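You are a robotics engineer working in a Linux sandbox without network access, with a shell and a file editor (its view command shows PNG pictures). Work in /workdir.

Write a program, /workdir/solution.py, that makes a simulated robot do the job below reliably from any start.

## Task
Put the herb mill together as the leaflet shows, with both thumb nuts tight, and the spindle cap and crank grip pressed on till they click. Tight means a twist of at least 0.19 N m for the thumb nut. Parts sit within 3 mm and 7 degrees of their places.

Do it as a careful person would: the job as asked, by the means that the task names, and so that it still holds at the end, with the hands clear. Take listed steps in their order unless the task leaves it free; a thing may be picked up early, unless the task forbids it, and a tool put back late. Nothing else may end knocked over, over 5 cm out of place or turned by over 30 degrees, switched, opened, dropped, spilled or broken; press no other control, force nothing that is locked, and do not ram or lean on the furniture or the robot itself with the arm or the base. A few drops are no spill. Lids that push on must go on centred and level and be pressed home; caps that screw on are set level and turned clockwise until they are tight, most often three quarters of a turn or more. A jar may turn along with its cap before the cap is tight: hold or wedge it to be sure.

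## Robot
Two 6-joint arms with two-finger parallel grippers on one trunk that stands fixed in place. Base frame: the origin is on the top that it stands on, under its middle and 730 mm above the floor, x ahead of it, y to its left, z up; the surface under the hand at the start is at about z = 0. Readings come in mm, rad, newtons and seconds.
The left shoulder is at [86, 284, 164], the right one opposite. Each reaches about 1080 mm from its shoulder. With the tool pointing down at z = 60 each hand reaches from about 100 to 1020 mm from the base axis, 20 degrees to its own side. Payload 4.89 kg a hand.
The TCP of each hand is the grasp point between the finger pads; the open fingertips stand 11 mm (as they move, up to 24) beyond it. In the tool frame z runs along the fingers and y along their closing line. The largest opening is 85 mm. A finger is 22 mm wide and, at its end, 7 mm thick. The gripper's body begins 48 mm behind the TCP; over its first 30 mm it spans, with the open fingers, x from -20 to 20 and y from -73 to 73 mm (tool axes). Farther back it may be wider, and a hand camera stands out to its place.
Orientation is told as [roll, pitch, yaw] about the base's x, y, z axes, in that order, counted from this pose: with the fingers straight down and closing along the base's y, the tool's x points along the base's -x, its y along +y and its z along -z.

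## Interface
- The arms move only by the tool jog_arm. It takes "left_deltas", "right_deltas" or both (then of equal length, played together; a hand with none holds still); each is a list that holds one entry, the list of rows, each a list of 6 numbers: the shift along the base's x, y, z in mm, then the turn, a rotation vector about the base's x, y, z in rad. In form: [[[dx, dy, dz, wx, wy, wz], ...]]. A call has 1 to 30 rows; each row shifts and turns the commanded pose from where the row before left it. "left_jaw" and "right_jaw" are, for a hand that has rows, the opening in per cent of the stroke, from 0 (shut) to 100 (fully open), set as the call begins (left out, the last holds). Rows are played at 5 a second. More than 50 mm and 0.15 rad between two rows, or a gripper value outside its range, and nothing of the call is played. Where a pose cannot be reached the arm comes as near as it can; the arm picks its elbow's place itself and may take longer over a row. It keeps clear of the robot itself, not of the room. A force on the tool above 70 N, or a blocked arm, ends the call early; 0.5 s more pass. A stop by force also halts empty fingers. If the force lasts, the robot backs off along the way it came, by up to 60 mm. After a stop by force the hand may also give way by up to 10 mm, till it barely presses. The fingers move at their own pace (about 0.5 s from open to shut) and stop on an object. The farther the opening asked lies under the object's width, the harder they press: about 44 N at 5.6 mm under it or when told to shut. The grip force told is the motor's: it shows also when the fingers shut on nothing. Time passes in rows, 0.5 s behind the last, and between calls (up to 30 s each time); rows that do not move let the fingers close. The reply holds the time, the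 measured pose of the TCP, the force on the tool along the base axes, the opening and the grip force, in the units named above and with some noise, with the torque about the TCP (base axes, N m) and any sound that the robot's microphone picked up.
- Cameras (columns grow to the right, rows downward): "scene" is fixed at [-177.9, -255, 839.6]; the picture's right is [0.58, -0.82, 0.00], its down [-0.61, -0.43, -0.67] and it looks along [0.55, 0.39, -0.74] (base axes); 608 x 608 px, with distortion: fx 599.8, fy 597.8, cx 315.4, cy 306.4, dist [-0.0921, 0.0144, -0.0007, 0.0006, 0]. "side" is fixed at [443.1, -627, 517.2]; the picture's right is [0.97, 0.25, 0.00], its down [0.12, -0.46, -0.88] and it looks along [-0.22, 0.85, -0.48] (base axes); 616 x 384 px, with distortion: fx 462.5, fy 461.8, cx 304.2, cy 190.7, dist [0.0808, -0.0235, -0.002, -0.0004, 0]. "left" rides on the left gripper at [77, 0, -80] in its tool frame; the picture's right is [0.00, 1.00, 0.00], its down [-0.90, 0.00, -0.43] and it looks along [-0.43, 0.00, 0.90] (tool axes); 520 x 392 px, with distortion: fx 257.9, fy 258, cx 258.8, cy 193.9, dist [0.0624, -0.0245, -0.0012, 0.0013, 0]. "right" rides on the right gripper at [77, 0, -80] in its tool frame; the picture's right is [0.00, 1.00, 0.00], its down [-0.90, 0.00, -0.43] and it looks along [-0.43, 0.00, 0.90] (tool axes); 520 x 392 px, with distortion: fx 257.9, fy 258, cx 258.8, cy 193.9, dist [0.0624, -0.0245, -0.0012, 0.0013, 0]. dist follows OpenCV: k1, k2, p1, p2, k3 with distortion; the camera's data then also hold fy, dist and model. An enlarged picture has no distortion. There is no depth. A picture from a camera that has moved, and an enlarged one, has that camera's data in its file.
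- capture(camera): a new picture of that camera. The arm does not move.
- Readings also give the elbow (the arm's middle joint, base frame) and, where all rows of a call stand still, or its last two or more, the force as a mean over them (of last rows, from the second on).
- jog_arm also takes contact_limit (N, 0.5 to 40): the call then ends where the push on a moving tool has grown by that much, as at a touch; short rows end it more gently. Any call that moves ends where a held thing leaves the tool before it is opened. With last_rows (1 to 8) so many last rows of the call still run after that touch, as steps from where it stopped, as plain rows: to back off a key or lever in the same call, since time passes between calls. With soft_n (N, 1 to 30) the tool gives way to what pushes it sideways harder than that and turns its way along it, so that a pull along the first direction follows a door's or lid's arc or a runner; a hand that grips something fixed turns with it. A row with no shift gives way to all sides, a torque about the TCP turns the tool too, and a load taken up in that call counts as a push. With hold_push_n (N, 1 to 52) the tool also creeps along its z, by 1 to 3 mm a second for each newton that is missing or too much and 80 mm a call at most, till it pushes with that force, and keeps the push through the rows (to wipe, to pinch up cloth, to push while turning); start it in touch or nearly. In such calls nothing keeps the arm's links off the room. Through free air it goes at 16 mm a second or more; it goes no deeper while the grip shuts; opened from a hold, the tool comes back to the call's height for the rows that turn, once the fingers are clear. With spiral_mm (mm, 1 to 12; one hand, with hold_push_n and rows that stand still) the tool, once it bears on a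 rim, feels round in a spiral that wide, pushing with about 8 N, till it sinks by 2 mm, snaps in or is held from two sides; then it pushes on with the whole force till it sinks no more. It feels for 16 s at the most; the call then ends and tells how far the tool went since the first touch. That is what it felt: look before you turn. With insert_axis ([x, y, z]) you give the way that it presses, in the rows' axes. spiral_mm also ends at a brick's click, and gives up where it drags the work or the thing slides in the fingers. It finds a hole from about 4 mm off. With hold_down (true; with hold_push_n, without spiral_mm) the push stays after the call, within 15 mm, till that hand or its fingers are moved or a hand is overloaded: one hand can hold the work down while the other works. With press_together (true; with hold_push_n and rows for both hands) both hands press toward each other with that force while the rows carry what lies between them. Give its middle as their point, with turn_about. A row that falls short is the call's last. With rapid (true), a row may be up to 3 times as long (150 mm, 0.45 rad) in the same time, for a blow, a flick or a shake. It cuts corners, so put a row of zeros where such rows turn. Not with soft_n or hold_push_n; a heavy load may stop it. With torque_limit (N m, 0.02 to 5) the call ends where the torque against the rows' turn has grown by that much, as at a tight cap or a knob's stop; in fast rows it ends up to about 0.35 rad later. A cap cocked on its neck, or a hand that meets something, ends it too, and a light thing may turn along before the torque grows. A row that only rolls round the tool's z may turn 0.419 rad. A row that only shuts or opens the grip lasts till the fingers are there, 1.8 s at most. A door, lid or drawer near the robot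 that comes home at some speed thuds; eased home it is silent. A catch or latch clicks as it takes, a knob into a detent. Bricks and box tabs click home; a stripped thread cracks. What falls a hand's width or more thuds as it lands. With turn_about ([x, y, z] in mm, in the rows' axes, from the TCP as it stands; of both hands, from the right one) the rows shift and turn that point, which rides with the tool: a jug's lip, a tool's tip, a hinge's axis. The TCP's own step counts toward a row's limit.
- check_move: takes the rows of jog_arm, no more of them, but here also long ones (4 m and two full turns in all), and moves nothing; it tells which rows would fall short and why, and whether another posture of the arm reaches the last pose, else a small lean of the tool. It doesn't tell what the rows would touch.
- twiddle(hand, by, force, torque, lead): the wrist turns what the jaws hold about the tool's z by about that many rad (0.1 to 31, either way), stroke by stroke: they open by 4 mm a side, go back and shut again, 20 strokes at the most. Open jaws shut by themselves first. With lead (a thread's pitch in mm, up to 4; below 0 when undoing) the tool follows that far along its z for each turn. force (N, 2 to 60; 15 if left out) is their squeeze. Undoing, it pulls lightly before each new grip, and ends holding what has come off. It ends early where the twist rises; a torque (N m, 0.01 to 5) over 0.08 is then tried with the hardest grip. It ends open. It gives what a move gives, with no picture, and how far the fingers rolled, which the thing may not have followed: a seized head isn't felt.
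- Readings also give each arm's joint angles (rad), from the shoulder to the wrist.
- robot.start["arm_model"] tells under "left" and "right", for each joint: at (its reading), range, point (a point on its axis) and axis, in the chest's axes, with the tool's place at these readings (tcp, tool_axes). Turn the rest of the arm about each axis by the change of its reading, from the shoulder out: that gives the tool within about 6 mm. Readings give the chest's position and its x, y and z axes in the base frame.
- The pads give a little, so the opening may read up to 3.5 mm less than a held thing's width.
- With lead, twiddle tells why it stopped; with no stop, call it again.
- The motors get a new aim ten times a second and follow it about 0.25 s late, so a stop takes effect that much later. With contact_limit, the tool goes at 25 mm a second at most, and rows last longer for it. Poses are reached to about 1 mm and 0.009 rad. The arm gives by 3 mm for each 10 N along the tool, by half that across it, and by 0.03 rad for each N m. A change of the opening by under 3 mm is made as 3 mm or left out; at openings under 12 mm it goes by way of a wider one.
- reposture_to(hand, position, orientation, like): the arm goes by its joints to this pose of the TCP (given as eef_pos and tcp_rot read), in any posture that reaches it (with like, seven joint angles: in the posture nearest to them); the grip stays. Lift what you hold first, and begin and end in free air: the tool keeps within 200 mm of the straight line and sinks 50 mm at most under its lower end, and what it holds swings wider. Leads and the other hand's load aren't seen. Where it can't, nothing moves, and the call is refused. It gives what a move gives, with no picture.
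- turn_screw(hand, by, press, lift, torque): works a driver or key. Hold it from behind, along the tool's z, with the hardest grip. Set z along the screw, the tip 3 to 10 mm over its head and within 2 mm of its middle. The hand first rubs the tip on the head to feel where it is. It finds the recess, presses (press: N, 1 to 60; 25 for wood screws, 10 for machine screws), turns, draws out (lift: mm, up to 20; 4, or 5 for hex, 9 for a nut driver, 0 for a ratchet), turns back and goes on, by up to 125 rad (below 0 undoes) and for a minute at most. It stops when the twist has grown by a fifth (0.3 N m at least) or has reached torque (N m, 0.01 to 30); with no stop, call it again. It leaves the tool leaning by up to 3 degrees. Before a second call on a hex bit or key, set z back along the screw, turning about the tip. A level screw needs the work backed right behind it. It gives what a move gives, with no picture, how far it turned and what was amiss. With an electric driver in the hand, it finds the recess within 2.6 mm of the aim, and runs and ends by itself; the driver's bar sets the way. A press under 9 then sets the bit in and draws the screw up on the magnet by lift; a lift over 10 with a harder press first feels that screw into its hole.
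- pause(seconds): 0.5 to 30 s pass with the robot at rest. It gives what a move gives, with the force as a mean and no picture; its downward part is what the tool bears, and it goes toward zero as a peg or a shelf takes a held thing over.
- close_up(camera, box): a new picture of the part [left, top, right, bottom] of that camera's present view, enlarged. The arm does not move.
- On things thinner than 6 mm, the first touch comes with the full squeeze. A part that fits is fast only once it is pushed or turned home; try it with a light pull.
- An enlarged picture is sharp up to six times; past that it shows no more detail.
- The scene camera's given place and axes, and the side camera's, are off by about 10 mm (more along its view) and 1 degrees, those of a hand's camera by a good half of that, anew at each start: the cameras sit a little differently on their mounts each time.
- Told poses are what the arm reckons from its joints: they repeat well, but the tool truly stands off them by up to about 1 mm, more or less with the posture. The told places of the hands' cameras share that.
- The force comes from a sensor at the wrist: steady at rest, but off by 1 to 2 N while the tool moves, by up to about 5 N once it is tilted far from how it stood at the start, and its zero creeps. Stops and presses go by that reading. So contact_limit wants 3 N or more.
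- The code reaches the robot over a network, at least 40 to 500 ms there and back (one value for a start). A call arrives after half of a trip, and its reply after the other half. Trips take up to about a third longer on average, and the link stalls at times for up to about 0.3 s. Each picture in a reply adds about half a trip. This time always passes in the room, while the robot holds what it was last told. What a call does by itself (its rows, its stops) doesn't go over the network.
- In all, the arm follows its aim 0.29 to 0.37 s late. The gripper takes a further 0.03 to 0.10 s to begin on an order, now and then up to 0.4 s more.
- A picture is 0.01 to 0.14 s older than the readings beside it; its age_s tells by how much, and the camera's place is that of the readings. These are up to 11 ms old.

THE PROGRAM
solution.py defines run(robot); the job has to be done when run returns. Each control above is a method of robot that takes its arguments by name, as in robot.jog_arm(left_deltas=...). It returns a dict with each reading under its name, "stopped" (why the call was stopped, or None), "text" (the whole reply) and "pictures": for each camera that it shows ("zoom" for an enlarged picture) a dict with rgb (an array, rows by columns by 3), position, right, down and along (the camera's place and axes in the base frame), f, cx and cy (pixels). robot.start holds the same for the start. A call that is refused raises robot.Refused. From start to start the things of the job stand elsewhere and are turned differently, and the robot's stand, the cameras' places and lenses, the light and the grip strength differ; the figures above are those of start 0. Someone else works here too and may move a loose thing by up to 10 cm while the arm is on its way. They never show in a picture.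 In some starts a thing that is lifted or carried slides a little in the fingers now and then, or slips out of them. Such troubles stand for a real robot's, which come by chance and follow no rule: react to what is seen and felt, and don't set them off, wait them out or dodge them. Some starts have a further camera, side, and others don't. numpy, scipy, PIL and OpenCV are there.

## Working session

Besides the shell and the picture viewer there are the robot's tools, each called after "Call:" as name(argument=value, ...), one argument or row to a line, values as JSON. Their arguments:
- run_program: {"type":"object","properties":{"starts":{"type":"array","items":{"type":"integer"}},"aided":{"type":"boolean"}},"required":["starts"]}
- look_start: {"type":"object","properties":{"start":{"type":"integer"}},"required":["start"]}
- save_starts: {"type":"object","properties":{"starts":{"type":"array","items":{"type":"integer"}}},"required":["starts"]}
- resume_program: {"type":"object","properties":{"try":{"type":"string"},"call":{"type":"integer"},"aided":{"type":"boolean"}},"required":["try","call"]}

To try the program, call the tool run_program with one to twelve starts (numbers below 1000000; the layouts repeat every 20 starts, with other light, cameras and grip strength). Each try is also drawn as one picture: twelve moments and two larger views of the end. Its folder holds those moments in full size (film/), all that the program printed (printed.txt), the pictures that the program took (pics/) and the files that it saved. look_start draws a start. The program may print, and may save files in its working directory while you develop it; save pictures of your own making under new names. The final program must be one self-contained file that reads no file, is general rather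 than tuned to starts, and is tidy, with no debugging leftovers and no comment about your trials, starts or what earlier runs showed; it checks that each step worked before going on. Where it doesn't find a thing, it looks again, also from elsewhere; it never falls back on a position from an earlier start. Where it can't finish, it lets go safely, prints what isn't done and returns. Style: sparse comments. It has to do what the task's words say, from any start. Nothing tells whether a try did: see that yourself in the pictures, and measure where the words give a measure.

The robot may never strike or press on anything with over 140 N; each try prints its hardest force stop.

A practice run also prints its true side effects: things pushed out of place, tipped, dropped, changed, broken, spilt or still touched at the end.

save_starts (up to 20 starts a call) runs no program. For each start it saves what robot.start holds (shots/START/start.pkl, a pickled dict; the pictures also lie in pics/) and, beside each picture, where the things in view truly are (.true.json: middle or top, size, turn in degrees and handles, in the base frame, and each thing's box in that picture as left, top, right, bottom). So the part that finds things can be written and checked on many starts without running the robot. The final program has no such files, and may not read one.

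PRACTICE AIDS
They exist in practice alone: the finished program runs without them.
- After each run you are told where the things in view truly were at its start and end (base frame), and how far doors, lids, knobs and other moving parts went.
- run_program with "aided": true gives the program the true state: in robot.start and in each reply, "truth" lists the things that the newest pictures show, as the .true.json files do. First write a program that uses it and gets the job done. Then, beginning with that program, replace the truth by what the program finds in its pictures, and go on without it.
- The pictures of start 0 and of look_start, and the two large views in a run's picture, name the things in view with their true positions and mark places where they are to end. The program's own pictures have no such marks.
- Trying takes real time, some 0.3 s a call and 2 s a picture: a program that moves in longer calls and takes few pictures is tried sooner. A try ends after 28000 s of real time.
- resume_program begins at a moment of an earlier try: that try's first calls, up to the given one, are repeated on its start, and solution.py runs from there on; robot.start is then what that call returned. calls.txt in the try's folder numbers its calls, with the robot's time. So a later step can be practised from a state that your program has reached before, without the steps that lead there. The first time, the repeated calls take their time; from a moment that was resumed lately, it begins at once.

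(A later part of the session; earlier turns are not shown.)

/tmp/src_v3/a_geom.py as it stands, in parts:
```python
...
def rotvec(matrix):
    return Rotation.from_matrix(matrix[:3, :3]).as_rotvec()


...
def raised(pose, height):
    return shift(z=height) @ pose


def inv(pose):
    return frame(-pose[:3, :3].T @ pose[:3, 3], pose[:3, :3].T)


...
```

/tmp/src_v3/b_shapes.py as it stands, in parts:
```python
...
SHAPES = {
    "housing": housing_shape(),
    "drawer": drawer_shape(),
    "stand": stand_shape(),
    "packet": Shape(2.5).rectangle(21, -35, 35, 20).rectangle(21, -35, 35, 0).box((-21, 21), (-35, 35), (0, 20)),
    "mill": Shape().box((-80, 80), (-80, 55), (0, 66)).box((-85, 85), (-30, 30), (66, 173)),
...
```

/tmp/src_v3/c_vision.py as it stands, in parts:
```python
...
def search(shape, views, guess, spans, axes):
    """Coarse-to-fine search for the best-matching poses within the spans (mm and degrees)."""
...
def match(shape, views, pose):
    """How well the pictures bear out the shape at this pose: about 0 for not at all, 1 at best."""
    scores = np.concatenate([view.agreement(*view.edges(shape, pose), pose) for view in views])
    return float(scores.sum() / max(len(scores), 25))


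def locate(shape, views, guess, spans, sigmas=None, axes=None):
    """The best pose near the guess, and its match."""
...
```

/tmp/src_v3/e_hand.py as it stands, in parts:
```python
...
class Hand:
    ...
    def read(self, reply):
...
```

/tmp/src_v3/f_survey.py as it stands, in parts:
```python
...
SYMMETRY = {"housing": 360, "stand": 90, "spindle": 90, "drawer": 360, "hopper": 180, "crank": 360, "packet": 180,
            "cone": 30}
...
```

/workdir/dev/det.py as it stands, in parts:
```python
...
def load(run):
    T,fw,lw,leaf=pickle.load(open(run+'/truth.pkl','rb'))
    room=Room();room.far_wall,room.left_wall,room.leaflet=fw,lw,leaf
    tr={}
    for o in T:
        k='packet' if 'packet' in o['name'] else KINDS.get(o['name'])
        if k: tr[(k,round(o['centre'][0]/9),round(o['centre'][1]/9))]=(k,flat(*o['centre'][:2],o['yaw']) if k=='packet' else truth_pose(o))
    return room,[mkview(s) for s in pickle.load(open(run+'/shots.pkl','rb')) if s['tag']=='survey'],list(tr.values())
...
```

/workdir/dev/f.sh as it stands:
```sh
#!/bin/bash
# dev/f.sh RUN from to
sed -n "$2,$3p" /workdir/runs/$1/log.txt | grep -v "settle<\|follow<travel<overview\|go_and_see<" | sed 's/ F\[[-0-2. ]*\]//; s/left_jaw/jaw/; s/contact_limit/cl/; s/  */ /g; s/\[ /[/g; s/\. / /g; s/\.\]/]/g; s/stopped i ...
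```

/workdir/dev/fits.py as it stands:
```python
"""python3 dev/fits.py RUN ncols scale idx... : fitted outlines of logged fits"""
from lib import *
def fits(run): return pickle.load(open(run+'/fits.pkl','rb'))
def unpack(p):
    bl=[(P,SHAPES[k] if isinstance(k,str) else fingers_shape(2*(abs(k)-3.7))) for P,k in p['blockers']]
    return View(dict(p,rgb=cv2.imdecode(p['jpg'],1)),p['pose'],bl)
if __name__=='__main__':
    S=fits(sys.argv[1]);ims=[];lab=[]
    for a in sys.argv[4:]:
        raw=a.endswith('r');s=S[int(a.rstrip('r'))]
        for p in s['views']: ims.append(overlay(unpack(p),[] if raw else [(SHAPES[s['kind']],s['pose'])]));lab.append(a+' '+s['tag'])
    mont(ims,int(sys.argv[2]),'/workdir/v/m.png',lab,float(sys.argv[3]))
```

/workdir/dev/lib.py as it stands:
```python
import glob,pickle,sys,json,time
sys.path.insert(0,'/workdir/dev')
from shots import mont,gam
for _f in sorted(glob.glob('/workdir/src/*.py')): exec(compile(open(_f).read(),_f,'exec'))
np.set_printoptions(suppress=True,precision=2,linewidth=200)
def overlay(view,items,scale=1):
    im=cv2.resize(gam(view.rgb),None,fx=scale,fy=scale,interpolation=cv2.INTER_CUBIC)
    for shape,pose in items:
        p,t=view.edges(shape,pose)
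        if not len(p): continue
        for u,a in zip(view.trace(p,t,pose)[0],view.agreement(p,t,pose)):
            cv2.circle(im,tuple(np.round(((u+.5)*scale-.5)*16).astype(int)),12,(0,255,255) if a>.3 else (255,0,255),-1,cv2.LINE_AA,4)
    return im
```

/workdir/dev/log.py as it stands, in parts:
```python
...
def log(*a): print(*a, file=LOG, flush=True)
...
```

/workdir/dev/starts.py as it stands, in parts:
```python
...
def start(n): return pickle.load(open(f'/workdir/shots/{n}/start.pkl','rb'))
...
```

```bash
cd /workdir; n=$(grep -n '== pinch_on grip' runs/045_start115/log.txt | head -1 | cut -d: -f1); dev/f.sh 045_start115 $((n+24)) $((n+110)) 230
```

```text
#506 t837 set_down<bring_out<fetch l [197.4 -127.5 33.4] [0 15 135] w25.7 g36 cl=4  TOUCH
#507 t838 set_opening<let_go<set_down l [197.4 -127.5 33.3] [0 15 135] w37.8 g0 jaw=44.4 
#508 t839 rise<set_down<bring_out l [197.2 -127.1 63.2] [0 15 135] w37.8 g0 
#510 t841 follow<travel<go_and_see l [147.4 -77.6 79 ] [0 -0 135] w85.0 g0 jaw=100 
 fit135 inspect<see grip q0.86 d[-0.2 -0.3 0 0 0 0 ] at [200.2 -130.8 0 ] yaw 0.0
#514 t844 follow<take<lift l [200 -131.1 64.3] [0 -0 135] w42.5 g0 jaw=49.4 
 fit136 take<lift grip q0.59 d[-0.1 -0.1 0 0 0 0 ] at [200.1 -130.8 0 ] yaw 0.0
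#516 t847 take<lift<fetch l [200 -131.2 33.4] [0 -0 135] w42.5 g0 cl=7 
#517 t848 set_opening<take<lift l [200 -131.2 33.3] [0 -0 135] w25.7 g36 jaw=0 
#518 t849 rise<lift<fetch l [200.1 -131.4 73.7] [0 -0 135] w25.7 g36 
 fit137 check_hold<lift grip q0.53 d[-0.3 0.1 0.6 0 0 0 ] at [199.7 -131.2 41 ] yaw 0.0
 fit138 check_hold<lift grip q0.60 d[-0 -0.1 11 0 0 0 ] at [199.9 -131.4 41.4] yaw 0.0
#521 t857 follow<travel<approach l [276.1 -47.2 162.8] [-0 -0 -2] w25.7 g35 
#522 t861 follow<travel<approach l [319.6 0.8 191.9] [0 -0 125] w25.7 g36 
 fit139 check_hold<approach grip q0.58 d[0.3 -0.2 0.5 0 -0 -0 ] at [319.5 0.8 159.7] yaw -9.9
 fit140 check_hold<approach grip q0.56 d[0.1 -0.1 10.2 0 -0 -0 ] at [319.3 1 159.4] yaw -9.9
 fit141 check_mill<approach housing q0.88 d[-0.1 -0.2 0 0 0 -0.1] at [390.4 7 0 ] yaw -175.0
#528 t867 lower<slip_on<pinch_on l [319.4 1 173.2] [-0 0 125] w25.7 g36 cl=4  TOUCH
#529 t869 set_opening<let_go<slip_on l [318.7 1.1 173.2] [0 -0 125] w37.8 g0 jaw=44.4 
#530 t870 rise<slip_on<pinch_on l [318.9 0.8 203.4] [0 -0 125] w37.8 g0 
== is_seated grip
#532 t872 follow<travel<go_and_see l [312.3 10.5 226 ] [0 -0 125] w85.0 g0 jaw=100 
#536 t876 follow<travel<go_and_see l [393.1 47 168.4] [-0 20 85] w85.0 g0 jaw=100 
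 fit142 measure_mill<is_seated housing q0.82 d[0.3 -0.2 0 0 0 0.1] at [390 6.9 0 ] yaw -174.8
 fit143 measure_mill<is_seated crank q0.80 d[0.1 -0 0 0.1 0 -1.1] at [390.1 6.7 137.7] yaw -176.0
 fit144 is_seated<pinch_on grip q0.50 d[1.1 0.5 -0.8 0.5 0.1 0 ] at [318.2 0.9 137.4] yaw -174.8
 fit145 is_seated<pinch_on grip q0.44 d[0.5 0.5 -30.3 0.4 0.3 -0 ] at [318.8 1 136.9] yaw -174.8
 -> True
== pinch grip
#542 t885 follow<travel<pinch l [323.1 7.9 220.9] [-58 7 -85] w49.9 g0 jaw=58.8 
#543 t890 follow<travel<pinch l [283.8 -14.9 153.1] [-90 -0 -176] w49.9 g0 jaw=58.8 
#547 t895 pinch<pinch_on<fit l [303.1 -14.4 152.2] [-90 -0 -176] w49.9 g0 cl=5 
#548 t896 pinch<pinch_on<fit l [302.9 -14.2 154.6] [-90 -0 -176] w43.3 g1 F[1 -2 -3] jaw=50.6 
#549 t898 pinch<pinch_on<fit l [319.1 -12.9 154.3] [-90 -0 -176] w43.3 g0 F[1 -2 -3] cl=8 
#550 t904 pinch<pinch_on<fit l [319 -12.9 154.9] [-90 -0 -176] w35.9 g36 F[1 -2 -3] jaw=0 heard: snap
#551 t906 set_opening<pinch<pinch_on l [319 -12.9 154.7] [-90 0 -176] w44.9 g0 jaw=52.9 
#552 t908 pinch<pinch_on<fit l [282.7 -15.3 154.5] [-90 0 -176] w44.9 g0 
== is_seated grip
#554 t912 follow<travel<go_and_see l [306.9 2.5 227.2] [0 0 -176] w84.6 g0 jaw=100 
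#558 t915 follow<travel<go_and_see l [350.2 5.9 168.5] [0 20 -176] w84.6 g0 jaw=100 
 fit146 measure_mill<is_seated housing q0.85 d[-0 0.3 0 0 0 -0 ] at [390 6.7 0 ] yaw -174.9
 fit147 measure_mill<is_seated crank q0.78 d[-0.7 -0.2 -0 -0 -0 0.3] at [390.8 6.6 137.7] yaw -175.7
 fit148 is_seated<fit grip q0.56 d[0.3 0.2 1 -0.3 0.5 0 ] at [319.7 0.8 139.2] yaw -174.9
 fit149 is_seated<fit grip q0.61 d[-0.4 0.4 -27.7 0.2 1.5 -0 ] at [320.5 0.7 139.5] yaw -174.9
 -> True
== press_on cap
#564 t920 follow<travel<go_and_see l [171.4 88.7 62.7] [0 0 -180] w84.6 g0 jaw=100 
 fit150 inspect<see cap q0.97 d[-0.3 -0.1 0 0 0 0 ] at [246.2 87.1 0 ] yaw 0.0
#568 t924 follow<take<lift l [246.4 88.2 51.1] [0 0 180] w35.5 g0 jaw=42.4 
 fit151 take<lift cap q0.93 d[-0.2 0.2 0 0 0 0 ] at [246 87.3 0 ] yaw 0.0
#570 t926 take<lift<fetch l [246 88.1 27.2] [0 0 180] w35.5 g0 cl=7 
#574 t930 set_opening<take<lift l [245.9 88 27.2] [-0 0 180] w19.5 g36 jaw=0 
#575 t932 rise<lift<fetch l [246 88.2 67 ] [-0 0 180] w19.5 g36 
 fit152 check_hold<lift cap q0.83 d[-0.3 -0.1 0.2 0 0 0 ] at [246 88.2 40.1] yaw 0.0
 fit153 check_hold<lift cap q0.83 d[-0.2 -0.1 10.3 0 0 0 ] at [246.1 88.2 40.1] yaw 0.0
#578 t936 follow<travel<approach l [389.5 6.4 190.4] [-0 -0 -175] w19.5 g36 
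 fit154 check_hold<approach cap q0.40 d[-0.7 0 0.3 0 0 0 ] at [388.8 6.4 163.8] yaw 5.1
 fit155 check_hold<approach cap q0.41 d[0.3 -0 12.4 0 0 0 ] at [389.8 6.4 165.9] yaw 5.1
 fit156 check_mill<approach housing q0.86 d[0.2 0.1 0 0 0 0 ] at [389.8 6.6 0 ] yaw -174.9
#582 t940 lower<press_on<fit l [389.5 6.3 173.5] [-0 0 -175] w19.5 g35 cl=4 
#583 t941 press_on<fit<run l [390.4 6 171.5] [-0 1 -175] w19.5 g36 hold_push_n=12 
#584 t943 press_on<fit<run l [390.7 5.8 171.2] [-0 1 -175] w19.5 g36 F[-2 2 18] hold_push_n=18 
#585 t945 press_on<fit<run l [390.9 6.2 170.8] [0 1 -175] w19.5 g36 F[-3 1 23] hold_push_n=24 
#586 t946 press_on<fit<run l [391 6.2 170.6] [0 1 -175] w19.5 g36 F[-4 2 30] hold_push_n=30 
#587 t949 set_opening<let_go<press_on l [390.6 6 172.9] [0 1 -175] w31.2 g0 jaw=37.1 
#588 t950 rise<press_on<fit l [390.3 6.9 187.1] [-0 0 -175] w31.2 g0 
!! press_on: the cap did not click
#589 t951 rise<back_off<fit l [390.3 6.9 195.4] [-0 0 -175] w31.2 g0 
== press_on cap
#591 t953 follow<travel<go_and_see l [315.8 -0.2 206.1] [-0 -0 -175] w85.0 g0 jaw=100 
```

```bash
cd /workdir && n=$(grep -n 'REFUSED' runs/045_start111/log.txt | head -1 | cut -d: -f1); dev/f.sh 045_start111 $((n-6)) $((n+4)) 200; echo; n=$(grep -n 'did not close' runs/045_start117/log.txt | head -1 | cut -d: -f1); dev/f.sh 045_start117 $((n-9)) $((n+14)) 170
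```

```text
 -> [0 0 0 0 0 0]
#120 t174 follow<travel<go_and_see l [218.1 311.7 104.7] [-0 20 -60] w85.2 g0 jaw=100 
 fit36 inspect<see drawer q0.77 d[0.7 -2.1 0 0 0 0.3] at [168.2 349.4 0 ] yaw -89.7
== bring_out drawer
#124 t182 follow<take<lift l [216.3 332.7 171 ] [-0 -6 78] w72.0 g0 jaw=84 left hand out of reach, approached as far as the arm can: row 25 (row 25: the arm would meet the robot's body; short by 1.0 m
#125 REFUSED jog_arm row 1 steps farther than a row can; nothing moved follow<take<lift
Traceback (most recent call last):
 File "solution.py", line 2003, in wrapped
 try: r = f(self, *a, **k)
 ~^^^^^^^^^^^^^^^

 fit92 inspect<see hopper q0.87 d[-1 -0.9 0 0 0 0.2] at [367.5 -83.6 0 ] yaw 24.9
#292 t372 follow<take<lift l [367.1 -83.5 73.4] [-0 0 115] w76.6 g0 jaw=89.4 
 fit93 take<lift hopper q0.79 d[0.3 0.7 0 0 0 0.1] at [367.5 -82.8 0 ] yaw 25.0
#294 t374 take<lift<fetch l [366.9 -83.6 39.8] [-0 0 115] w76.6 g0 cl=7 
#298 t379 set_opening<take<lift l [366.9 -83.6 39.4] [-0 0 115] w0.0 g27 jaw=0 
#299 t380 set_opening<take<lift l [367.8 -83.5 39.4] [-0 0 115] w76.6 g0 jaw=89.4 
!! slip_on: the fingers did not close on the hopper
#300 t382 rise<back_off<fit l [367.5 -83.4 79.4] [-0 0 115] w76.6 g0 
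== slip_on hopper
#302 t384 follow<travel<go_and_see l [330 -16.3 151.5] [0 -0 120] w85.1 g0 jaw=100 
 fit94 inspect<see hopper q0.09 d[3.5 -3.3 0 0 0 -0.8] at [372 -85 0] yaw 24.1
#308 t394 overview<search<find l [365.6 -115.8 187.8] [0 25 -90] w85.1 g0 
 candidates hopper fit95 0.87@388,-137 0.25@420,-115 0.14@528,-88 0.08@352,-143
#314 t403 follow<travel<go_and_see l [350.8 -70.4 151.9] [0 0 120] w85.1 g0 jaw=100 
#315 t404 follow<travel<go_and_see l [350.8 -70.4 151.9] [0 0 120] w85.1 g0 jaw=100 
 fit96 inspect<see hopper q0.85 d[-0.5 0.1 0 0 0 0 ] at [387.4 -137.4 0 ] yaw 24.3
#319 t408 follow<take<lift l [388.3 -137.1 73 ] [0 0 114] w76.6 g0 jaw=89.4 
```

```bash
cd /workdir && n=$(grep -n 'cap did not click' runs/045_start115/log.txt | head -1 | cut -d: -f1); dev/f.sh 045_start115 $((n+1)) $((n+60)) 170 | grep -v '^#' | head -34; grep '^#124 \|^#125 \|^#126 \|^#127 ' runs/045_start111/log.txt | cut -c1-600; python3 dev/fits.py runs/045_start115 3 0.7 154 157 160
```

```text
== press_on cap
 fit157 inspect<see cap q0.39 d[-0.9 -0.1 0 0 0 -0 ] at [389.8 5.9 144 ] yaw 5.1
 candidates cap fit158 0.54@266,2 0.28@427,102 0.24@519,-9 0.21@277,20
 fit159 fallen cap 0.08@264,2,t90,y-1 0.05@278,4,t90,y178 0.03@263,12,t90,y-29 0.03@264,14,t90,y-46
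 fit160 inspect<identify cone q0.01 d[0.7 0.3 0 0 0 -0.2] at [272.4 2.4 0 ] yaw -0.2
 fit161 inspect<identify nut q0.02 d[2.9 -0.1 0 0 0 0 ] at [274.6 2 0 ] yaw 0.0
 fit162 fallen cap 0.25@425,104,t90,y-86 0.21@420,104,t90,y-74 0.18@429,92,t90,y93 0.18@430,106,t90,y-102
 fit163 inspect<identify cone q0.05 d[-1 2.9 0 0 0 2.9] at [424.5 99.8 0 ] yaw 2.9
 fit164 inspect<identify nut q0.02 d[-2 3.1 0 0 0 0 ] at [423.5 99.9 0 ] yaw 0.0
 fit165 fallen cap 0.14@534,-14,t90,y180 0.14@520,-5,t90,y-1 0.10@533,1,t90,y-167 0.10@519,-17,t90,y14
 fit166 inspect<identify cone q0.07 d[-1.3 2.3 0 0 0 2.8] at [525.5 -12 0 ] yaw 2.8
 fit167 inspect<identify nut q0.08 d[-0.9 -2.8 0 0 0 0 ] at [525.9 -17 0 ] yaw 0.0
 fit168 fallen cap 0.05@279,21,t90,y-175 0.04@271,24,t90,y-30 0.04@267,19,t90,y2 0.02@281,19,t90,y150
 fit169 inspect<identify cone q0.01 d[0.1 -0.1 0 0 0 -0.5] at [272.1 19.9 0 ] yaw -0.5
 fit170 inspect<identify nut q0.01 d[2.8 0 0 0 0 0 ] at [274.7 20 0 ] yaw 0.0
== sweep 
 candidates packet fit171 0.98@459,-272 0.98@260,-272 0.96@360,-272 0.44@290,-273
 candidates packet fit172 0.98@260,-272 0.96@360,-272 0.44@290,-273 0.40@5,231
 candidates packet fit173 0.96@360,-272 0.40@5,231 0.39@264,-231 0.37@21,176
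 candidates cap fit174 0.31@10,270 0.19@194,-304 0.17@353,518 0.12@151,-310
 candidates cap fit175 0.31@10,270 0.19@194,-304 0.17@353,518 0.12@151,-310
#124 t182 follow<take<lift l [216.3 332.7 171. ] [-0. -6. 78.] w72.0 g0 F[-0. -1. -0.]  left_jaw=84 left hand out of reach, approached as far as the arm can: row 25 (row 25: the arm would meet the robot's body; short by 1.0 mm and 0.122 rad)
#125 REFUSED jog_arm row 1 steps farther than a row can; nothing moved follow<take<lift
#126 t183 rise<back_off<run l [216.3 332.7 171. ] [-0. -6. 78.] w72.0 g0 F[ 0. -1. -0.]   
```

View /workdir/v/m.png

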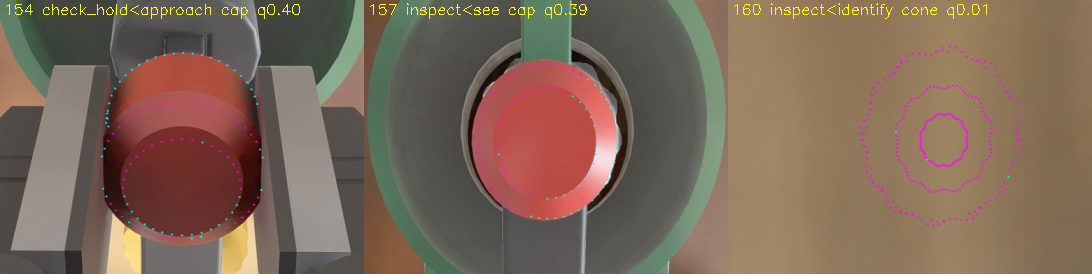

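```bash
cd /workdir && cat > /tmp/cap.py <<'E'
import glob,re
for run in sorted(glob.glob('/workdir/runs/04[345]_*')):
    L=open(run+'/log.txt').read().split('\n')
    i=next(k for k,l in enumerate(L) if l.startswith('== press_on cap'))
    out=[]
    for l in L[i:i+60]:
        if l.startswith('== is_seated') : break
        m=re.match(r'#\d+ t\d+ (\w+)<(\w+)\S* l \[ *([-\d.]+) +([-\d.]+) +([-\d.]+) *\].*F\[(.*?)\](.*)',l)
        if m and (m[1]=='lower' or m[1]=='press_on'):
            out.append(f"{m[1][0]}{m[5]}{'S' if 'snap' in l else ''}{'T' if 'TOUCH' in l else ''}{'sp' if 'spiral' in l else ''}({','.join(m[6].replace('.','').split())})")
        if m and m[1]=='set_opening' and m[2]=='take': out.append('g'+m[5])
    ck=[re.search(r'at \[.* ([\d.]+) *\]',l)[1] for l in L if 'is_seated' in l and ' crank q' in l]
    print(run[-12:],ck[0],ck[-1],' '.join(out))
E
python3 /tmp/cap.py; n=$(grep -n '== slip_on crank' runs/045_start115/log.txt | head -1 | cut -d: -f1); dev/f.sh 045_start115 $((n+10)) $((n+34)) 170
```

```text
/043_start27 137.3 137.3 g27.7 l176.8T(1,-1,0) p175.8S(-0,2,12)
/043_start28 135.6 135.6 g26.7 l175.8T(0,-1,2) p174.8S(-0,0,10)
/043_start34 137.3 137.3 g26.6 l176.T(-1,0,2) p174.7S(-3,0,11)
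/043_start41 137.1 137.1 g26.3 l175.7T(1,0,2) p174.3S(1,1,13)
/043_start43 139.4 139.4 g27.1 l176.4T(0,-0,1) p175.1S(1,-0,12)
/043_start44 135.9 135.9 g26.6 l175.8T(0,-2,1) p174.7S(-0,-1,11)
/043_start50 136.3 136.3 g27.4 l177.T(1,0,1) p175.3S(-1,0,13)
/043_start57 137.3 137.3 g26.8 l175.9T(-0,1,1) p174.5S(-2,3,12)
/043_start58 136.3 136.3 g27.1 l176.3T(-0,0,2) p175.2S(-2,1,12)
/043_start73 135.3 135.3 g26.5 l175.9T(-0,1,1) p174.6S(0,0,10)
044_start100 136.6 136.6 g26.9 l176.T(-1,-0,1) p174.8S(-1,0,12)
044_start101 136.7 136.7 g27.2 l176.4T(-0,0,1) p175.S(-1,3,12)
044_start102 135.7 135.7 g27.4 l176.8T(-1,0,1) p175.4S(-2,0,11)
044_start103 137.5 137.5 g26.7 l176.1T(-0,0,1) p174.8S(1,2,11)
044_start104 135.2 135.2 g27. l176.5T(-0,1,1) p175.1S(-0,-1,11)
044_start105 136.3 136.3 g27. l176.4T(0,-1,1) p175.2S(0,-1,12)
044_start106 135.4 135.4 g26.7 l176.1T(0,-1,1) p174.8S(-0,-0,11)
044_start107 136.3 136.3 g27.3 l176.6T(-0,0,3) p175.2S(-2,1,12)
044_start108 136.2 136.2 g27.1 l176.4T(0,-1,2) p175.2S(-2,0,11)
044_start109 135.4 135.4 g27.1 l176.1T(0,-0,1) p175.1S(-1,0,12)
045_start110 134.2 134.2 g26.9 l176.T(-0,-0,1) p174.9S(-1,-1,10)
045_start111 133.9 133.9 g26.2 l175.4T(-1,-0,2) p174.S(-3,1,12)
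045_start112 135.6 135.6 g27.2 l176.3T(-0,1,2) p174.9S(-2,3,14)
045_start113 135.6 135.6 g27. l176.5T(-1,-1,2) p175.S(-1,0,12)
045_start114 137. 137. g26.7 l176.3T(-1,0,2) p174.9S(-4,-0,12)
045_start115 137.7 137.7 g27.2 l173.5(0,0,0) p171.5(-1,1,12) p171.2(-2,2,18) p170.8(-3,1,23) p170.6(-4,2,30)
045_start116 135.2 135.2 g27.1 l176.6T(-2,1,1) p175.4S(-4,2,13)
045_start117 137.6 137.6 g27.4 l173.6T(-1,0,1) p172.3S(-2,1,11)
045_start118 135.5 135.5 g27.4 l176.6T(-1,-1,1) p175.1S(-3,0,11)
045_start119 137.1 137.1 g26.9 l176.T(-0,-1,1) p174.7S(-2,1,14)
 fit123 check_hold<lift crank q0.84 d[0.1 -0 10.7 0 0.4 0.3] at [154.5 -50.1 40 ] yaw 58.2
#465 t795 follow<travel<approach l [375.5 2.5 196.7] [0 0 -160] w21.8 g36 
#466 t797 follow<travel<approach l [391 5.8 189.9] [0 0 -175] w21.8 g36 
 fit124 check_hold<approach crank q0.80 d[-0.2 0 -0.1 -0 0 -0.3] at [390.3 5.7 163.8] yaw -175.4
 fit125 check_hold<approach crank q0.80 d[0.2 0 9.3 -0 -0.3 -0.2] at [389.9 5.7 163.2] yaw -175.4
 fit126 check_mill<approach housing q0.92 d[-0.7 0.5 0 0 0 0 ] at [390.8 6.5 0 ] yaw -174.8
#471 t803 lower<slip_on<fit l [391.3 6.8 162 ] [0 0 -175] w21.8 g35 cl=4 
#472 t804 set_opening<let_go<slip_on l [391.3 6.8 161.9] [0 0 -175] w33.5 g0 jaw=39.8 
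#473 t805 rise<slip_on<fit l [391 6.9 191.6] [0 0 -175] w33.5 g0 
== is_seated crank
#475 t807 follow<travel<go_and_see l [343.9 5.2 214.9] [-0 -0 -175] w85.0 g0 jaw=100 
#479 t810 follow<travel<go_and_see l [350.7 4 167.9] [-0 20 -175] w85.0 g0 jaw=100 
 fit127 measure_mill<is_seated housing q0.83 d[-0.2 0.2 0 0 0 -0.1] at [390.3 6.8 0 ] yaw -175.0
 fit128 measure_mill<is_seated spindle q0.97 d[-0 -0 -0 -0.2 0.2 -0.3] at [390.3 6.8 48 ] yaw -175.7
 fit129 is_seated<fit crank q0.78 d[-0.7 -0.2 1.5 -0.8 2.8 -0.1] at [390.6 6.5 137.7] yaw -175.0
 fit130 is_seated<fit crank q0.78 d[-0.2 -0.2 -28.9 -1.3 1.6 -0.1] at [390.1 6.6 136.3] yaw -175.0
 -> True
== pinch_on grip
== slip_on grip
#485 t816 follow<travel<go_and_see l [113.5 -128.4 79.1] [0 0 150] w85.0 g0 jaw=100 
```

```bash
cd /workdir && n=$(grep -n '== press_on cap' runs/045_start117/log.txt | head -1 | cut -d: -f1); dev/f.sh 045_start117 $n $((n+24)) 170; grep '^#57[5-9] \|^#58[0-3] ' runs/045_start115/log.txt | cut -c1-200
```

```text
== press_on cap
#597 t964 follow<travel<go_and_see l [338 -49.5 63.8] [0 0 0] w84.8 g0 jaw=100 
 fit155 inspect<see cap q0.91 d[-0.3 -1.1 0 0 0 0 ] at [260.3 -50.9 0 ] yaw 0.0
#601 t967 follow<take<lift l [261 -50.2 51.3] [0 0 0] w36.0 g0 jaw=42.4 
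 fit156 take<lift cap q0.83 d[0.8 -0.2 0 0 0 0 ] at [261.1 -51.1 0 ] yaw 0.0
#603 t969 take<lift<fetch l [261.1 -50.4 27.4] [0 0 0] w36.0 g0 cl=7 
#607 t974 set_opening<take<lift l [261.1 -50.4 27.4] [0 0 0] w19.5 g34 jaw=0 
#608 t975 rise<lift<fetch l [260.8 -50.4 67.1] [0 0 0] w19.5 g34 
 fit157 check_hold<lift cap q0.86 d[0.1 0.1 0.6 0 0 0 ] at [260.2 -50.3 40.3] yaw 0.0
 fit158 check_hold<lift cap q0.85 d[-0 0.1 10.8 0 0 0 ] at [260 -50.3 40.5] yaw 0.0
#611 t980 follow<travel<approach l [329 169 190] [0 0 -2] w19.5 g34 
 fit159 check_hold<approach cap q0.44 d[1.7 0.1 0.1 -0 0 -0 ] at [330 169.2 163.3] yaw -1.9
 fit160 check_hold<approach cap q0.86 d[-0.2 -0 13.3 -0 0 -0 ] at [328.1 169.2 166.5] yaw -1.9
 fit161 check_mill<approach housing q0.82 d[0.1 -0.5 0 0 0 -0.1] at [326.7 170.5 0 ] yaw -92.0
#615 t983 lower<press_on<fit l [329 168.8 173.6] [0 0 -2] w19.5 g34 cl=4  TOUCH
#616 t985 press_on<fit<run l [329.5 168.9 172.3] [0 0 -2] w19.5 g34 hold_push_n=12 heard: snap
#617 t986 set_opening<let_go<press_on l [329.3 169 172.4] [0 0 -2] w31.4 g0 jaw=37.1 
#618 t988 rise<press_on<fit l [329.2 169.1 198.2] [0 0 -2] w31.4 g0 
== is_seated cap
#620 t990 follow<travel<go_and_see l [342.3 168.7 223.4] [-0 -0 -2] w85.1 g0 jaw=100 
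#575 t932 rise<lift<fetch l [246.   88.2  67. ] [ -0.   0. 180.] w19.5 g36 F[ 0. -0. -0.]   
#578 t936 follow<travel<approach l [389.5   6.4 190.4] [  -0.   -0. -175.] w19.5 g36 F[0. 0. 0.]   
#581 t938 settle<lower<press_on l [390.7   6.1 189.2] [  -0.   -0. -175.] w19.5 g36 F[ 0. -0.  1.]   
#582 t940 lower<press_on<fit l [389.5   6.3 173.5] [  -0.    0. -175.] w19.5 g35 F[0. 0. 0.]  contact_limit=4 
#583 t941 press_on<fit<run l [390.4   6.  171.5] [  -0.    1. -175.] w19.5 g36 F[-1.  1. 12.]  hold_push_n=12 
```

```bash
cd /workdir/dev && cat > /tmp/ch.py <<'E'
import sys; sys.path.insert(0,'/workdir/dev')
from fits import *
import glob
np.set_printoptions(suppress=True,precision=1)
for run in sorted(glob.glob('/workdir/runs/04[345]_*')):
    S=fits(run)
    idx=[i for i,s in enumerate(S) if s['tag'].startswith('check_hold')]
    for i in idx[::2]:
        a,b=S[i],S[i+1]; qa,qb=(float(s['tag'][-4:]) for s in (a,b)); kind=a['kind']
        typical={'spring':.38,'grip':.45,'spindle':.4,'cone':.5,'nut':.5}.get(kind,.6)
        if qb>qa+0.1 or qa<typical:
            v=[unpack(p) for p in a['views']]; ax=a['axes']
            p,q=locate(SHAPES[kind],v,raised(a['guess'],-5),[5,0,13,0,12,0],[5,.5,13,0,12,1.5*(kind in SYMMETRY)],ax)
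            d=lambda p: (lambda m: np.r_[m[:3,3],np.degrees(rotvec(m))][[0,2,4]])(inv(ax)@p@inv(a['guess'])@ax)
            print(run[-8:],i,a['tag'][11:-6],f'{qa:.2f} | {qb:.2f}',d(b['pose']),f'| {q:.2f}',d(p))
E
python3 /tmp/ch.py
```

```text
_start27 76 lift spring 0.34 | 0.51 [0.  1.2 0. ] | 0.86 [ 3.4 -2.3  7.8]
_start28 80 lift spring 0.30 | 0.65 [-0.  -1.6  0. ] | 0.75 [ 3.5 -5.   8.2]
_start28 158 lift grip 0.40 | 0.44 [-0.   0.7  0. ] | 0.48 [-0.5  1.1  0.9]
_start41 67 lift spring 0.36 | 0.50 [-0.   1.9 -0. ] | 0.75 [ 5.6 -5.8 -4.9]
_start43 78 lift spindle 0.55 | 0.69 [0.  0.9 0. ] | 0.70 [-0.8  1.6 -0.3]
_start43 88 lift spring 0.31 | 0.54 [-0.   1.5  0. ] | 0.83 [ 3.2 -1.6  7.6]
_start44 49 lift spring 0.38 | 0.50 [-0. -4. -0.] | 0.70 [ 2.7 -2.5 10.7]
_start44 62 lift drawer 0.58 | 0.58 [-0.6  0.3 -0.1] | 0.58 [-0.8  0.4 -0.1]
_start57 36 lift spring 0.43 | 0.57 [ 0.   1.3 -0. ] | 0.81 [ 3.2 -3.1  8.6]
_start57 60 lift spring 0.32 | 0.41 [0.  1.2 0. ] | 0.78 [ 3.8 -2.2  9.4]
_start57 62 approach spring 0.36 | 0.55 [-0.   1.5  0. ] | 0.66 [ 4.3 -3.7 13.4]
_start58 41 lift spring 0.45 | 0.60 [-0.   1.2  0. ] | 0.84 [ 3.5 -3.6  8.1]
_start58 62 approach spindle 0.55 | 0.66 [0. 1. 0.] | 0.77 [ 3.4 -2.7  1.9]
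_start58 70 lift spring 0.42 | 0.56 [0.  1.9 0. ] | 0.81 [ 3.1 -1.5  7.9]
_start73 89 approach spring 0.41 | 0.52 [0.  1.4 0. ] | 0.83 [ 3.8 -2.6  5.5]
start100 43 approach drawer 0.38 | 0.78 [-0.1 -6.2  2.9] | 0.76 [-0.  -6.3  2.9]
start100 145 approach grip 0.39 | 0.49 [-0.3  3.2 -0. ] | 0.59 [-0.5  3.3  1.9]
start101 33 lift drawer 0.72 | 0.83 [-0.6 -1.1 -0.7] | 0.80 [ 0.4 -0.9 -0.2]
start102 36 lift drawer 0.52 | 0.54 [-0.1 -0.9 -0.3] | 0.54 [-0.1 -0.9 -0.2]
start102 76 lift spring 0.35 | 0.51 [0.  1.1 0. ] | 0.66 [  2.3  -3.6 -13.4]
start102 145 approach crank 0.58 | 0.57 [-0.1  0.1  0.9] | 0.56 [-0.1  0.1  0.8]
start103 69 lift spring 0.47 | 0.62 [ 0.   1.2 -0. ] | 0.82 [ 4.2 -3.2  7.9]
start105 128 lift grip 0.44 | 0.47 [-0.1  0.5 -0. ] | 0.54 [-0.5  0.8  0.6]
start106 85 lift spring 0.36 | 0.50 [ 0.  -7.6  0. ] | 0.77 [ 4.7 -4.1  6.1]
start109 33 lift drawer 0.42 | 0.74 [-0.4 -1.4  0.3] | 0.76 [-1.2 -1.3 -0.1]
start110 43 approach drawer 0.44 | 0.81 [ 2.1 -6.7 -5. ] | 0.85 [ 3.  -7.6 -6.9]
start110 138 approach crank 0.72 | 0.85 [-0.4  0.7  4. ] | 0.85 [0.  0.2 3.9]
start111 32 lift drawer  0.02 | 0.60 [-1.2 -1.4 10.3] | 0.72 [ 2.7 -2.3 11. ]
start111 49 lift spring 0.44 | 0.55 [ 0.  -6.3  0. ] | 0.89 [  4.3 -17.9  -6.8]
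start111 77 lift spring 0.38 | 0.52 [0. 1. 0.] | 0.84 [ 3.7 -3.8 11. ]
start112 133 approach crank 0.71 | 0.81 [ 0.4 -0.9 -5.4] | 0.80 [ 0.3 -0.7 -5.7]
start113 31 lift spring 0.49 | 0.65 [0.  0.7 0. ] | 0.68 [ 4.4 -5.4 -4.1]
start113 47 approach drawer 0.35 | 0.78 [-0.6 -3.8 -2.2] | 0.76 [-0.1 -4.1 -1.5]
start113 66 lift spring 0.31 | 0.57 [0.  0.9 0. ] | 0.78 [ 5.5 -4.   5. ]
start114 65 lift spring 0.53 | 0.73 [0.  1.2 0. ] | 0.82 [1.8 0.  9.6]
start115 33 lift spring 0.39 | 0.55 [ 0.   0.6 -0. ] | 0.81 [ 4.2 -4.   9.7]
start115 56 lift spring 0.40 | 0.53 [0.  2.9 0. ] | 0.88 [ 4.8 -2.9  7.5]
start115 154 approach cap 0.40 | 0.41 [-0.3  2.4  0. ] | 0.84 [-2.4  4.6 -8.3]
start117 36 lift spring 0.42 | 0.54 [ 0.   1.6 -0. ] | 0.81 [ 3.6 -3.5 11.7]
start117 60 lift spring 0.35 | 0.67 [ 0.  -1.3  0. ] | 0.74 [ 4.2 -6.1 10.7]
start117 159 approach cap 0.44 | 0.86 [-0.1  3.3 -0. ] | 0.86 [-0.2  3.4  0.3]
start118 44 lift spring 0.41 | 0.62 [0.  0.9 0. ] | 0.73 [ 2.3 -2.2  7.7]
start118 73 lift spring 0.54 | 0.67 [ 0.   0.7 -0. ] | 0.80 [ 4.9 -4.8  8.8]
start118 108 lift hopper 0.16 | 0.18 [ 0.2 -4.6 -0. ] | 0.78 [ 0.2 -0.4 12.1]
start119 46 lift spring 0.53 | 0.65 [0.  0.6 0. ] | 0.86 [ 2.4 -1.1  7. ]
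```

```bash
cd /workdir && cat > /tmp/ch2.py <<'E'
import glob,re
for f in sorted(glob.glob('/workdir/runs/0[234]*/log.txt')):
    L=[l for l in open(f) if 'fit' in l and 'check_hold<' in l and not l.startswith('#')]
    for a,b in zip(L[::2],L[1::2]):
        g=lambda l:(float(re.search(r' q(-?[\d.]+)',l)[1]),[float(x) for x in re.search(r'at \[(.*?)\]',l)[1].split()],[float(x) for x in re.search(r'd\[(.*?)\]',l)[1].split()])
        (qa,pa,da),(qb,pb,db)=g(a),g(b); w=a.split()
        if w[2] not in('spring',) and qb>qa+.1 and abs(pb[2]-pa[2])>1.7: print(f.split('/')[3],w[0],w[1][11:],w[2],qa,qb,round(pb[2]-pa[2],1),db[3:5])
E
python3 /tmp/ch2.py; grep -n -B3 -A6 'fit145 ' runs/044_start100/log.txt | cut -c1-170
```

```text
029_start3 fit55 lift drawer 0.33 0.45 5.8 [-4.6, -0.0]
031_start11 fit41 lift drawer 0.38 0.64 -15.8 [6.1, -0.0]
031_start14 fit106 approach nut 0.48 0.77 -2.5 [-0.0, 0.0]
031_start22 fit111 approach hopper 0.29 0.79 -3.5 [0.0, -0.0]
031_start29 fit140 approach grip 0.43 0.55 2.4 [0.0, 0.0]
032_start25 fit75 approach ring 0.42 0.9 -3.1 [0.0, 0.0]
032_start28 fit184 lift grip 0.12 0.29 -2.6 [0.0, 0.0]
032_start31 fit56 lift drawer 0.33 0.55 -24.5 [4.0, -0.0]
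032_start34 fit99 approach hopper 0.4 0.8 -3.0 [0.0, 0.0]
032_start73 fit112 approach hopper 0.38 0.85 -2.6 [-0.0, 0.0]
044_start100 fit43 approach drawer 0.38 0.78 -5.6 [-2.9, -0.0]
045_start110 fit43 approach drawer 0.44 0.81 -4.6 [-5.0, -0.0]
045_start111 fit32 lift drawer -0.02 0.6 -12.9 [10.3, -0.0]
045_start113 fit47 approach drawer 0.35 0.78 -3.4 [-2.2, 0.0]
045_start117 fit159 approach cap 0.44 0.86 3.2 [-0.0, 0.0]
548-   fit143 check_hold<lift grip q0.52 d[-0.1  0.1  0.7  0.   0.  -0. ] at [ 242.4 -138.9   41.1] yaw -0.0
549-   fit144 check_hold<lift grip q0.52 d[-0.3  0.3 11.   0.   0.  -0. ] at [ 242.2 -138.7   41.4] yaw -0.0
550-#558 t1028 follow<travel<approach l [345.2 157.7 194. ] [  0.   0. -39.] w25.2 g31 F[-1. -0.  0.]   
551:   fit145 check_hold<approach grip q0.39 d[ 0.6 -0.5  0.2  0.   0.  -0. ] at [345.6 157.6 161.6] yaw 6.2
552-   fit146 check_hold<approach grip q0.49 d[-0.2  0.3 13.2  0.   0.  -0. ] at [344.7 158.3 164.6] yaw 6.2
553-   fit147 check_mill<approach housing q0.90 d[-0.  -0.1  0.   0.   0.   0. ] at [354.7  87.7   0. ] yaw 96.3
554-#561 t1030 settle<lower<slip_on l [345.2 157.7 194. ] [  0.   0. -39.] w25.2 g31 F[-1. -0.  0.]   
555-#562 t1032 settle<lower<slip_on l [345.7 158.7 194.1] [  0.   0. -39.] w25.2 g31 F[-1. -0. -0.]   
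556-#563 t1033 settle<lower<slip_on l [345.7 158.6 194.1] [  0.   0. -39.] w25.2 g30 F[-1. -0. -0.]   
557-#564 t1036 lower<slip_on<pinch_on l [345.7 158.5 169.6] [  0.   0. -39.] w25.2 g31 F[-1. -1.  0.]  contact_limit=4 
```

```bash
cd /workdir && ls runs/045_start117 | head; sed -n '609,613p' runs/045_start117/calls.txt | cut -c1-700; python3 - <<'E'
import pickle
s=pickle.load(open('/workdir/shots/0/start.pkl','rb')); print(s['text'][-420:])
E
grep -rn -i "hardest press" --include=*.txt -l runs | head -3
```

```text
calls.txt
film
film.png
fits.pkl
log.txt
pics
printed.txt
solution.py
609 975.2 s close_up
610 975.6 s check_move
611 979.5 s jog_arm
612 979.5 s close_up
613 979.8 s close_up
.187]
left_elbow: [26.2, 406.0, 586.8]
right_eef_pos: [546.3, -130.0, 326.6]
right_tcp_rot: [0.0, 0.0, -0.002]
right_ft_force: [0.0, 0.0, 0.0]
right_moment: [0.0, 0.0, 0.0]
right_gripper_width: 85.2
right_grip_force: 0.0
right_joint angles: [0.298, 0.138, 0.0, 1.475, 1.613, 1.571, 0.3]
right_elbow: [114.0, -396.0, 584.9]
chest position: [0.1, 0.1, 163.9]
chest axes: [[1.0, 0.0, 0.0], [0.0, 1.0, 0.0], [0.0, 0.0, 1.0]]
runs/003_start2/printed.txt
runs/004_start2/printed.txt
```

```bash
cd /workdir && grep -i -m6 "hardest press\|stops so far" runs/003_start2/printed.txt | cut -c1-300; grep -n -B2 -A4 'fit140 ' runs/031_start29/log.txt | cut -c1-150; grep -n 'TRUTH grip' runs/031_start29/log.txt | head -5;  grep -n 'TRUTH crank' runs/031_start29/log.txt | tail -3
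```

```text
mv t 22.1 [288.6, 474.3, 301.3] [0.003, 0.004, 0.0] F [-0.3, -0.1, 0.0] M [0.0, -0.06, 0.01] w 0.0 20.6 stopped in row 3 (left hand): the arm was blocked; the commanded pose is now the measured one the left forearm leant on something, up to 48 N | hardest press of base, trunk or arm so far: 32 N | s
mv t 23.9 [289.8, 461.6, 293.2] [0.005, 0.002, 0.0] F [-0.3, 0.3, -0.1] M [-0.05, -0.04, -0.01] w 0.0 21.0 stopped in row 2 (left hand): the arm was blocked (forearm on something outside); the commanded pose is now the measured one the left forearm leant on something, up to 35 N | hardest press of b
touch t 28.6 [289.9, 461.8, 253.8] [0.003, 0.002, 0.0] F [0.1, 0.0, 0.3] M [-0.02, 0.0, 0.03] w 0.0 21.0  hardest press of base, trunk or arm so far: 35 N | stops so far: 2
hardest press of base, trunk or arm so far: 35 N
stops so far: 2
zero t 29.9 [289.9, 461.7, 253.8] [0.003, 0.002, 0.0] F [0.1, 0.2, 0.4] M [-0.03, 0.01, 0.03] w 0.0 21.2  hardest press of base, trunk or arm so far: 35 N | stops so far: 2
607-#510 t932 follow<travel<approach l [341.   89.9 195.2] [ -0.   0. -38.] w25.6 g39 F[ 0.  0. -0.]   
608-      TRUTH grip [341.0, 91.0, 179.0] yaw -7.0 tilt 0 z [164.0, 195.0]
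609:   fit140 check_hold<approach grip q0.43 d[ 0.7 -0.6  0.1  0.   0.  -0. ] at [341.6  89.4 161.9] yaw 7.0
610-   fit141 check_hold<approach grip q0.55 d[ 0.  -0.1 12.5  0.   0.  -0. ] at [340.9  89.8 164.3] yaw 7.0
611-   fit142 approach<slip_on housing q0.89 d[-0.8 -0.   0.   0.   0.  -0.3] at [408.2  62.2   0. ] yaw 156.9
612-#513 t934 settle<approach<slip_on l [341.   89.7 192.4] [ -0.   0. -38.] w25.6 g40 F[ 0.  0. -0.]   
613-      TRUTH grip [341.0, 90.0, 176.0] yaw -7.0 tilt 0 z [161.0, 192.0]
13:      TRUTH grip [238.0, 59.0, 16.0] yaw -17.0 tilt 0 z [0.0, 31.0]
604:      TRUTH grip [238.0, 59.0, 56.0] yaw -17.0 tilt 0 z [40.0, 71.0]
608:      TRUTH grip [341.0, 91.0, 179.0] yaw -7.0 tilt 0 z [164.0, 195.0]
613:      TRUTH grip [341.0, 90.0, 176.0] yaw -7.0 tilt 0 z [161.0, 192.0]
615:      TRUTH grip [341.0, 90.0, 153.0] yaw -7.0 tilt 0 z [137.0, 168.0]
572:      TRUTH crank [376.0, 77.0, 173.0] yaw 157.0 tilt 0 z [163.0, 183.0]
580:      TRUTH crank [376.0, 76.0, 145.0] yaw 157.0 tilt 0 z [136.0, 155.0]
582:      TRUTH crank [375.0, 76.0, 144.0] yaw 157.0 tilt 3 z [131.0, 156.0]
```

```bash
cd /workdir/dev && cat > /tmp/ch3.py <<'E'
import sys; sys.path.insert(0,'/workdir/dev')
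from fits import *
import glob
np.set_printoptions(suppress=True,precision=1)
n=0
for run in sorted(glob.glob('/workdir/runs/04[345]_*'))[int(sys.argv[1])::2]:
    S=fits(run)
    idx=[i for i,s in enumerate(S) if s['tag'].startswith('check_hold')]
    for i in idx[::2]:
        a,b=S[i],S[i+1]; kind=a['kind']
        if kind in('spring','spindle'): continue
        v=[unpack(p) for p in a['views']]; ax=a['axes']; sh=SHAPES[kind]; n+=1
        qa,qb=match(sh,v,a['pose']),match(sh,v,b['pose']); swing=a['spans'][5]
        p,q=locate(sh,v,raised(a['guess'],-8),[3,0,15,0,14,0],[1.5,.5,15,0,14,swing],ax)
        d=lambda p: (lambda m: np.r_[m[:3,3],np.degrees(rotvec(m))][[0,2,4]])(inv(ax)@p@inv(a['guess'])@ax)
        if max(q,qb)>qa+0.1: print(run[-8:],i,a['tag'][11:-6],f'{qa:.2f} | {qb:.2f}',d(b['pose']),f'| {q:.2f}',d(p))
print(n)
E
export OMP_NUM_THREADS=1 OPENBLAS_NUM_THREADS=1; time (python3 /tmp/ch3.py 0 > /tmp/o0 & python3 /tmp/ch3.py 1 > /tmp/o1; wait); cat /tmp/o0 /tmp/o1
```

```text
start100 43 approach drawer 0.37 | 0.76 [-0.1 -6.2  2.9] | 0.76 [-0.  -6.3  2.9]
start100 145 approach grip 0.38 | 0.48 [-0.3  3.2 -0. ] | 0.59 [-0.5  3.3  1.9]
start110 43 approach drawer 0.43 | 0.80 [ 2.1 -6.7 -5. ] | 0.84 [ 3.2 -7.7 -7.3]
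start110 138 approach crank 0.71 | 0.83 [-0.4  0.7  4. ] | 0.85 [-0.2  0.4  3.9]
start112 133 approach crank 0.70 | 0.80 [ 0.4 -0.9 -5.4] | 0.80 [ 0.3 -0.7 -5.7]
start114 145 lift grip 0.49 | 0.56 [-0.1  0.9 -0. ] | 0.61 [-0.9  1.6  1. ]
start118 108 lift hopper 0.17 | 0.18 [ 0.2 -4.6 -0. ] | 0.78 [ 0.1 -0.3 12.1]
328
start101 33 lift drawer 0.71 | 0.81 [-0.6 -1.1 -0.7] | 0.79 [-0.7 -1.  -0.6]
start109 33 lift drawer 0.41 | 0.72 [-0.4 -1.4  0.3] | 0.73 [-0.4 -1.3  0.3]
start111 32 lift drawer  -0.00 | 0.59 [-1.2 -1.4 10.3] | 0.67 [ 1.8 -1.8 11.1]
start113 47 approach drawer 0.33 | 0.75 [-0.6 -3.8 -2.2] | 0.76 [-0.7 -3.8 -2.1]
start115 154 approach cap 0.40 | 0.41 [-0.3  2.4  0. ] | 0.85 [-2.4  4.5 -8.2]
start117 159 approach cap 0.44 | 0.85 [-0.1  3.3 -0. ] | 0.86 [-0.2  3.4  0.2]
start119 150 approach crank 0.66 | 0.75 [ 0.2 -0.3  1.7] | 0.77 [ 0.7 -0.9  1.4]
328
real	1m2.475s
user	1m59.224s
sys	0m3.670s
```

```bash
cd /workdir && n=$(grep -n '== pinch grip' runs/045_start110/log.txt | head -1 | cut -d: -f1); dev/f.sh 045_start110 $((n-5)) $((n+48)) 150 | grep -v 'measure_mill'
```

```text
 fit154 is_seated<pinch_on grip q0.50 d[0.5 0.3 0.1 0.3 0.8 -0 ] at [360.2 171.8 138.3] yaw 82.0
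 fit155 is_seated<pinch_on grip q0.43 d[0.7 -0 -30.7 -0.6 0.7 -0 ] at [360.5 172 136.5] yaw 82.0
 -> True
== pinch grip
!! pinch: the left hand has no free way
== is_seated grip
#608 t1051 follow<travel<go_and_see l [360.6 185.5 229.1] [0 0 97] w85.3 g0 jaw=100 
#612 t1055 follow<travel<go_and_see l [345.9 142.7 170 ] [0 20 97] w85.3 g0 jaw=100 
 fit158 is_seated<pinch_on grip q0.52 d[-0.2 0.4 0.4 0.5 0.3 -0 ] at [360.1 171.9 138.6] yaw 82.1
 fit159 is_seated<pinch_on grip q0.44 d[-0.2 0.2 -30.3 -0.3 0.8 -0 ] at [360.3 171.8 136.9] yaw 82.1
 -> True
== press_on grip
#618 t1060 follow<take<press_on l [360.2 171.8 203.7] [-0 0 97] w42.0 g0 jaw=49.4 
 fit160 take<press_on grip q0.50 d[0.2 0.3 -0 0 -0 0 ] at [359.8 172.1 138.6] yaw 82.1
#620 t1063 take<press_on<pinch_on l [359.9 171.6 171.9] [-0 0 97] w42.0 g0 cl=7 
#621 t1064 set_opening<take<press_on l [359.9 171.7 172 ] [-0 0 97] w26.0 g29 jaw=0 
#622 t1066 press_on<pinch_on<fit l [360.4 171.6 162 ] [-0 0 97] w25.6 g29 F[-0 2 4] hold_push_n=12 
#623 t1068 press_on<pinch_on<fit l [360.8 171.2 156.5] [-0 0 97] w25.2 g29 F[0 -1 14] hold_push_n=18 
#624 t1070 press_on<pinch_on<fit l [360.7 171.2 147.5] [-0 0 97] w25.2 g29 hold_push_n=24 
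#625 t1072 press_on<pinch_on<fit l [360.6 171.4 139.5] [0 0 97] w24.8 g29 F[-5 3 27] hold_push_n=30 
#626 t1074 set_opening<let_go<press_on l [360.7 171.3 139.3] [0 0 97] w36.8 g0 jaw=43.3 
#627 t1076 rise<press_on<pinch_on l [359.8 171.8 175.7] [0 0 97] w36.8 g0 
!! press_on: the grip did not click
!! pinch_on: the grip did not click
#628 t1077 rise<back_off<fit l [359.6 171.8 183.9] [0 0 97] w36.8 g0 
== pinch_on grip
== slip_on grip
== is_seated grip
#630 t1079 follow<travel<go_and_see l [360.4 186.3 229.3] [-0 -0 97] w85.3 g0 jaw=100 
#634 t1083 follow<travel<go_and_see l [346.1 144 169.7] [0 20 97] w85.3 g0 jaw=100 
 fit163 is_seated<pinch_on grip q0.51 d[0.1 1 -0.1 -0.4 0.4 0 ] at [360.3 172.3 138.1] yaw 82.1
 fit164 is_seated<pinch_on grip q0.41 d[-0.1 0.8 -31 -0.5 1.1 0 ] at [360.5 172.1 136.2] yaw 82.1
 -> True
== pinch grip
!! pinch: the left hand has no free way
== is_seated grip
#640 t1088 follow<travel<go_and_see l [361.7 186.2 229.1] [-0 0 97] w85.3 g0 jaw=100 
#644 t1092 follow<travel<go_and_see l [346 143.8 169.6] [-0 20 97] w85.3 g0 jaw=100 
 fit167 is_seated<pinch_on grip q0.51 d[0.4 1 -0.2 -0.4 0.5 0 ] at [360.5 172.3 138 ] yaw 82.0
 fit168 is_seated<pinch_on grip q0.40 d[0.2 0.9 -31.2 -0 0.8 -0 ] at [360.5 172.1 136 ] yaw 82.0
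```

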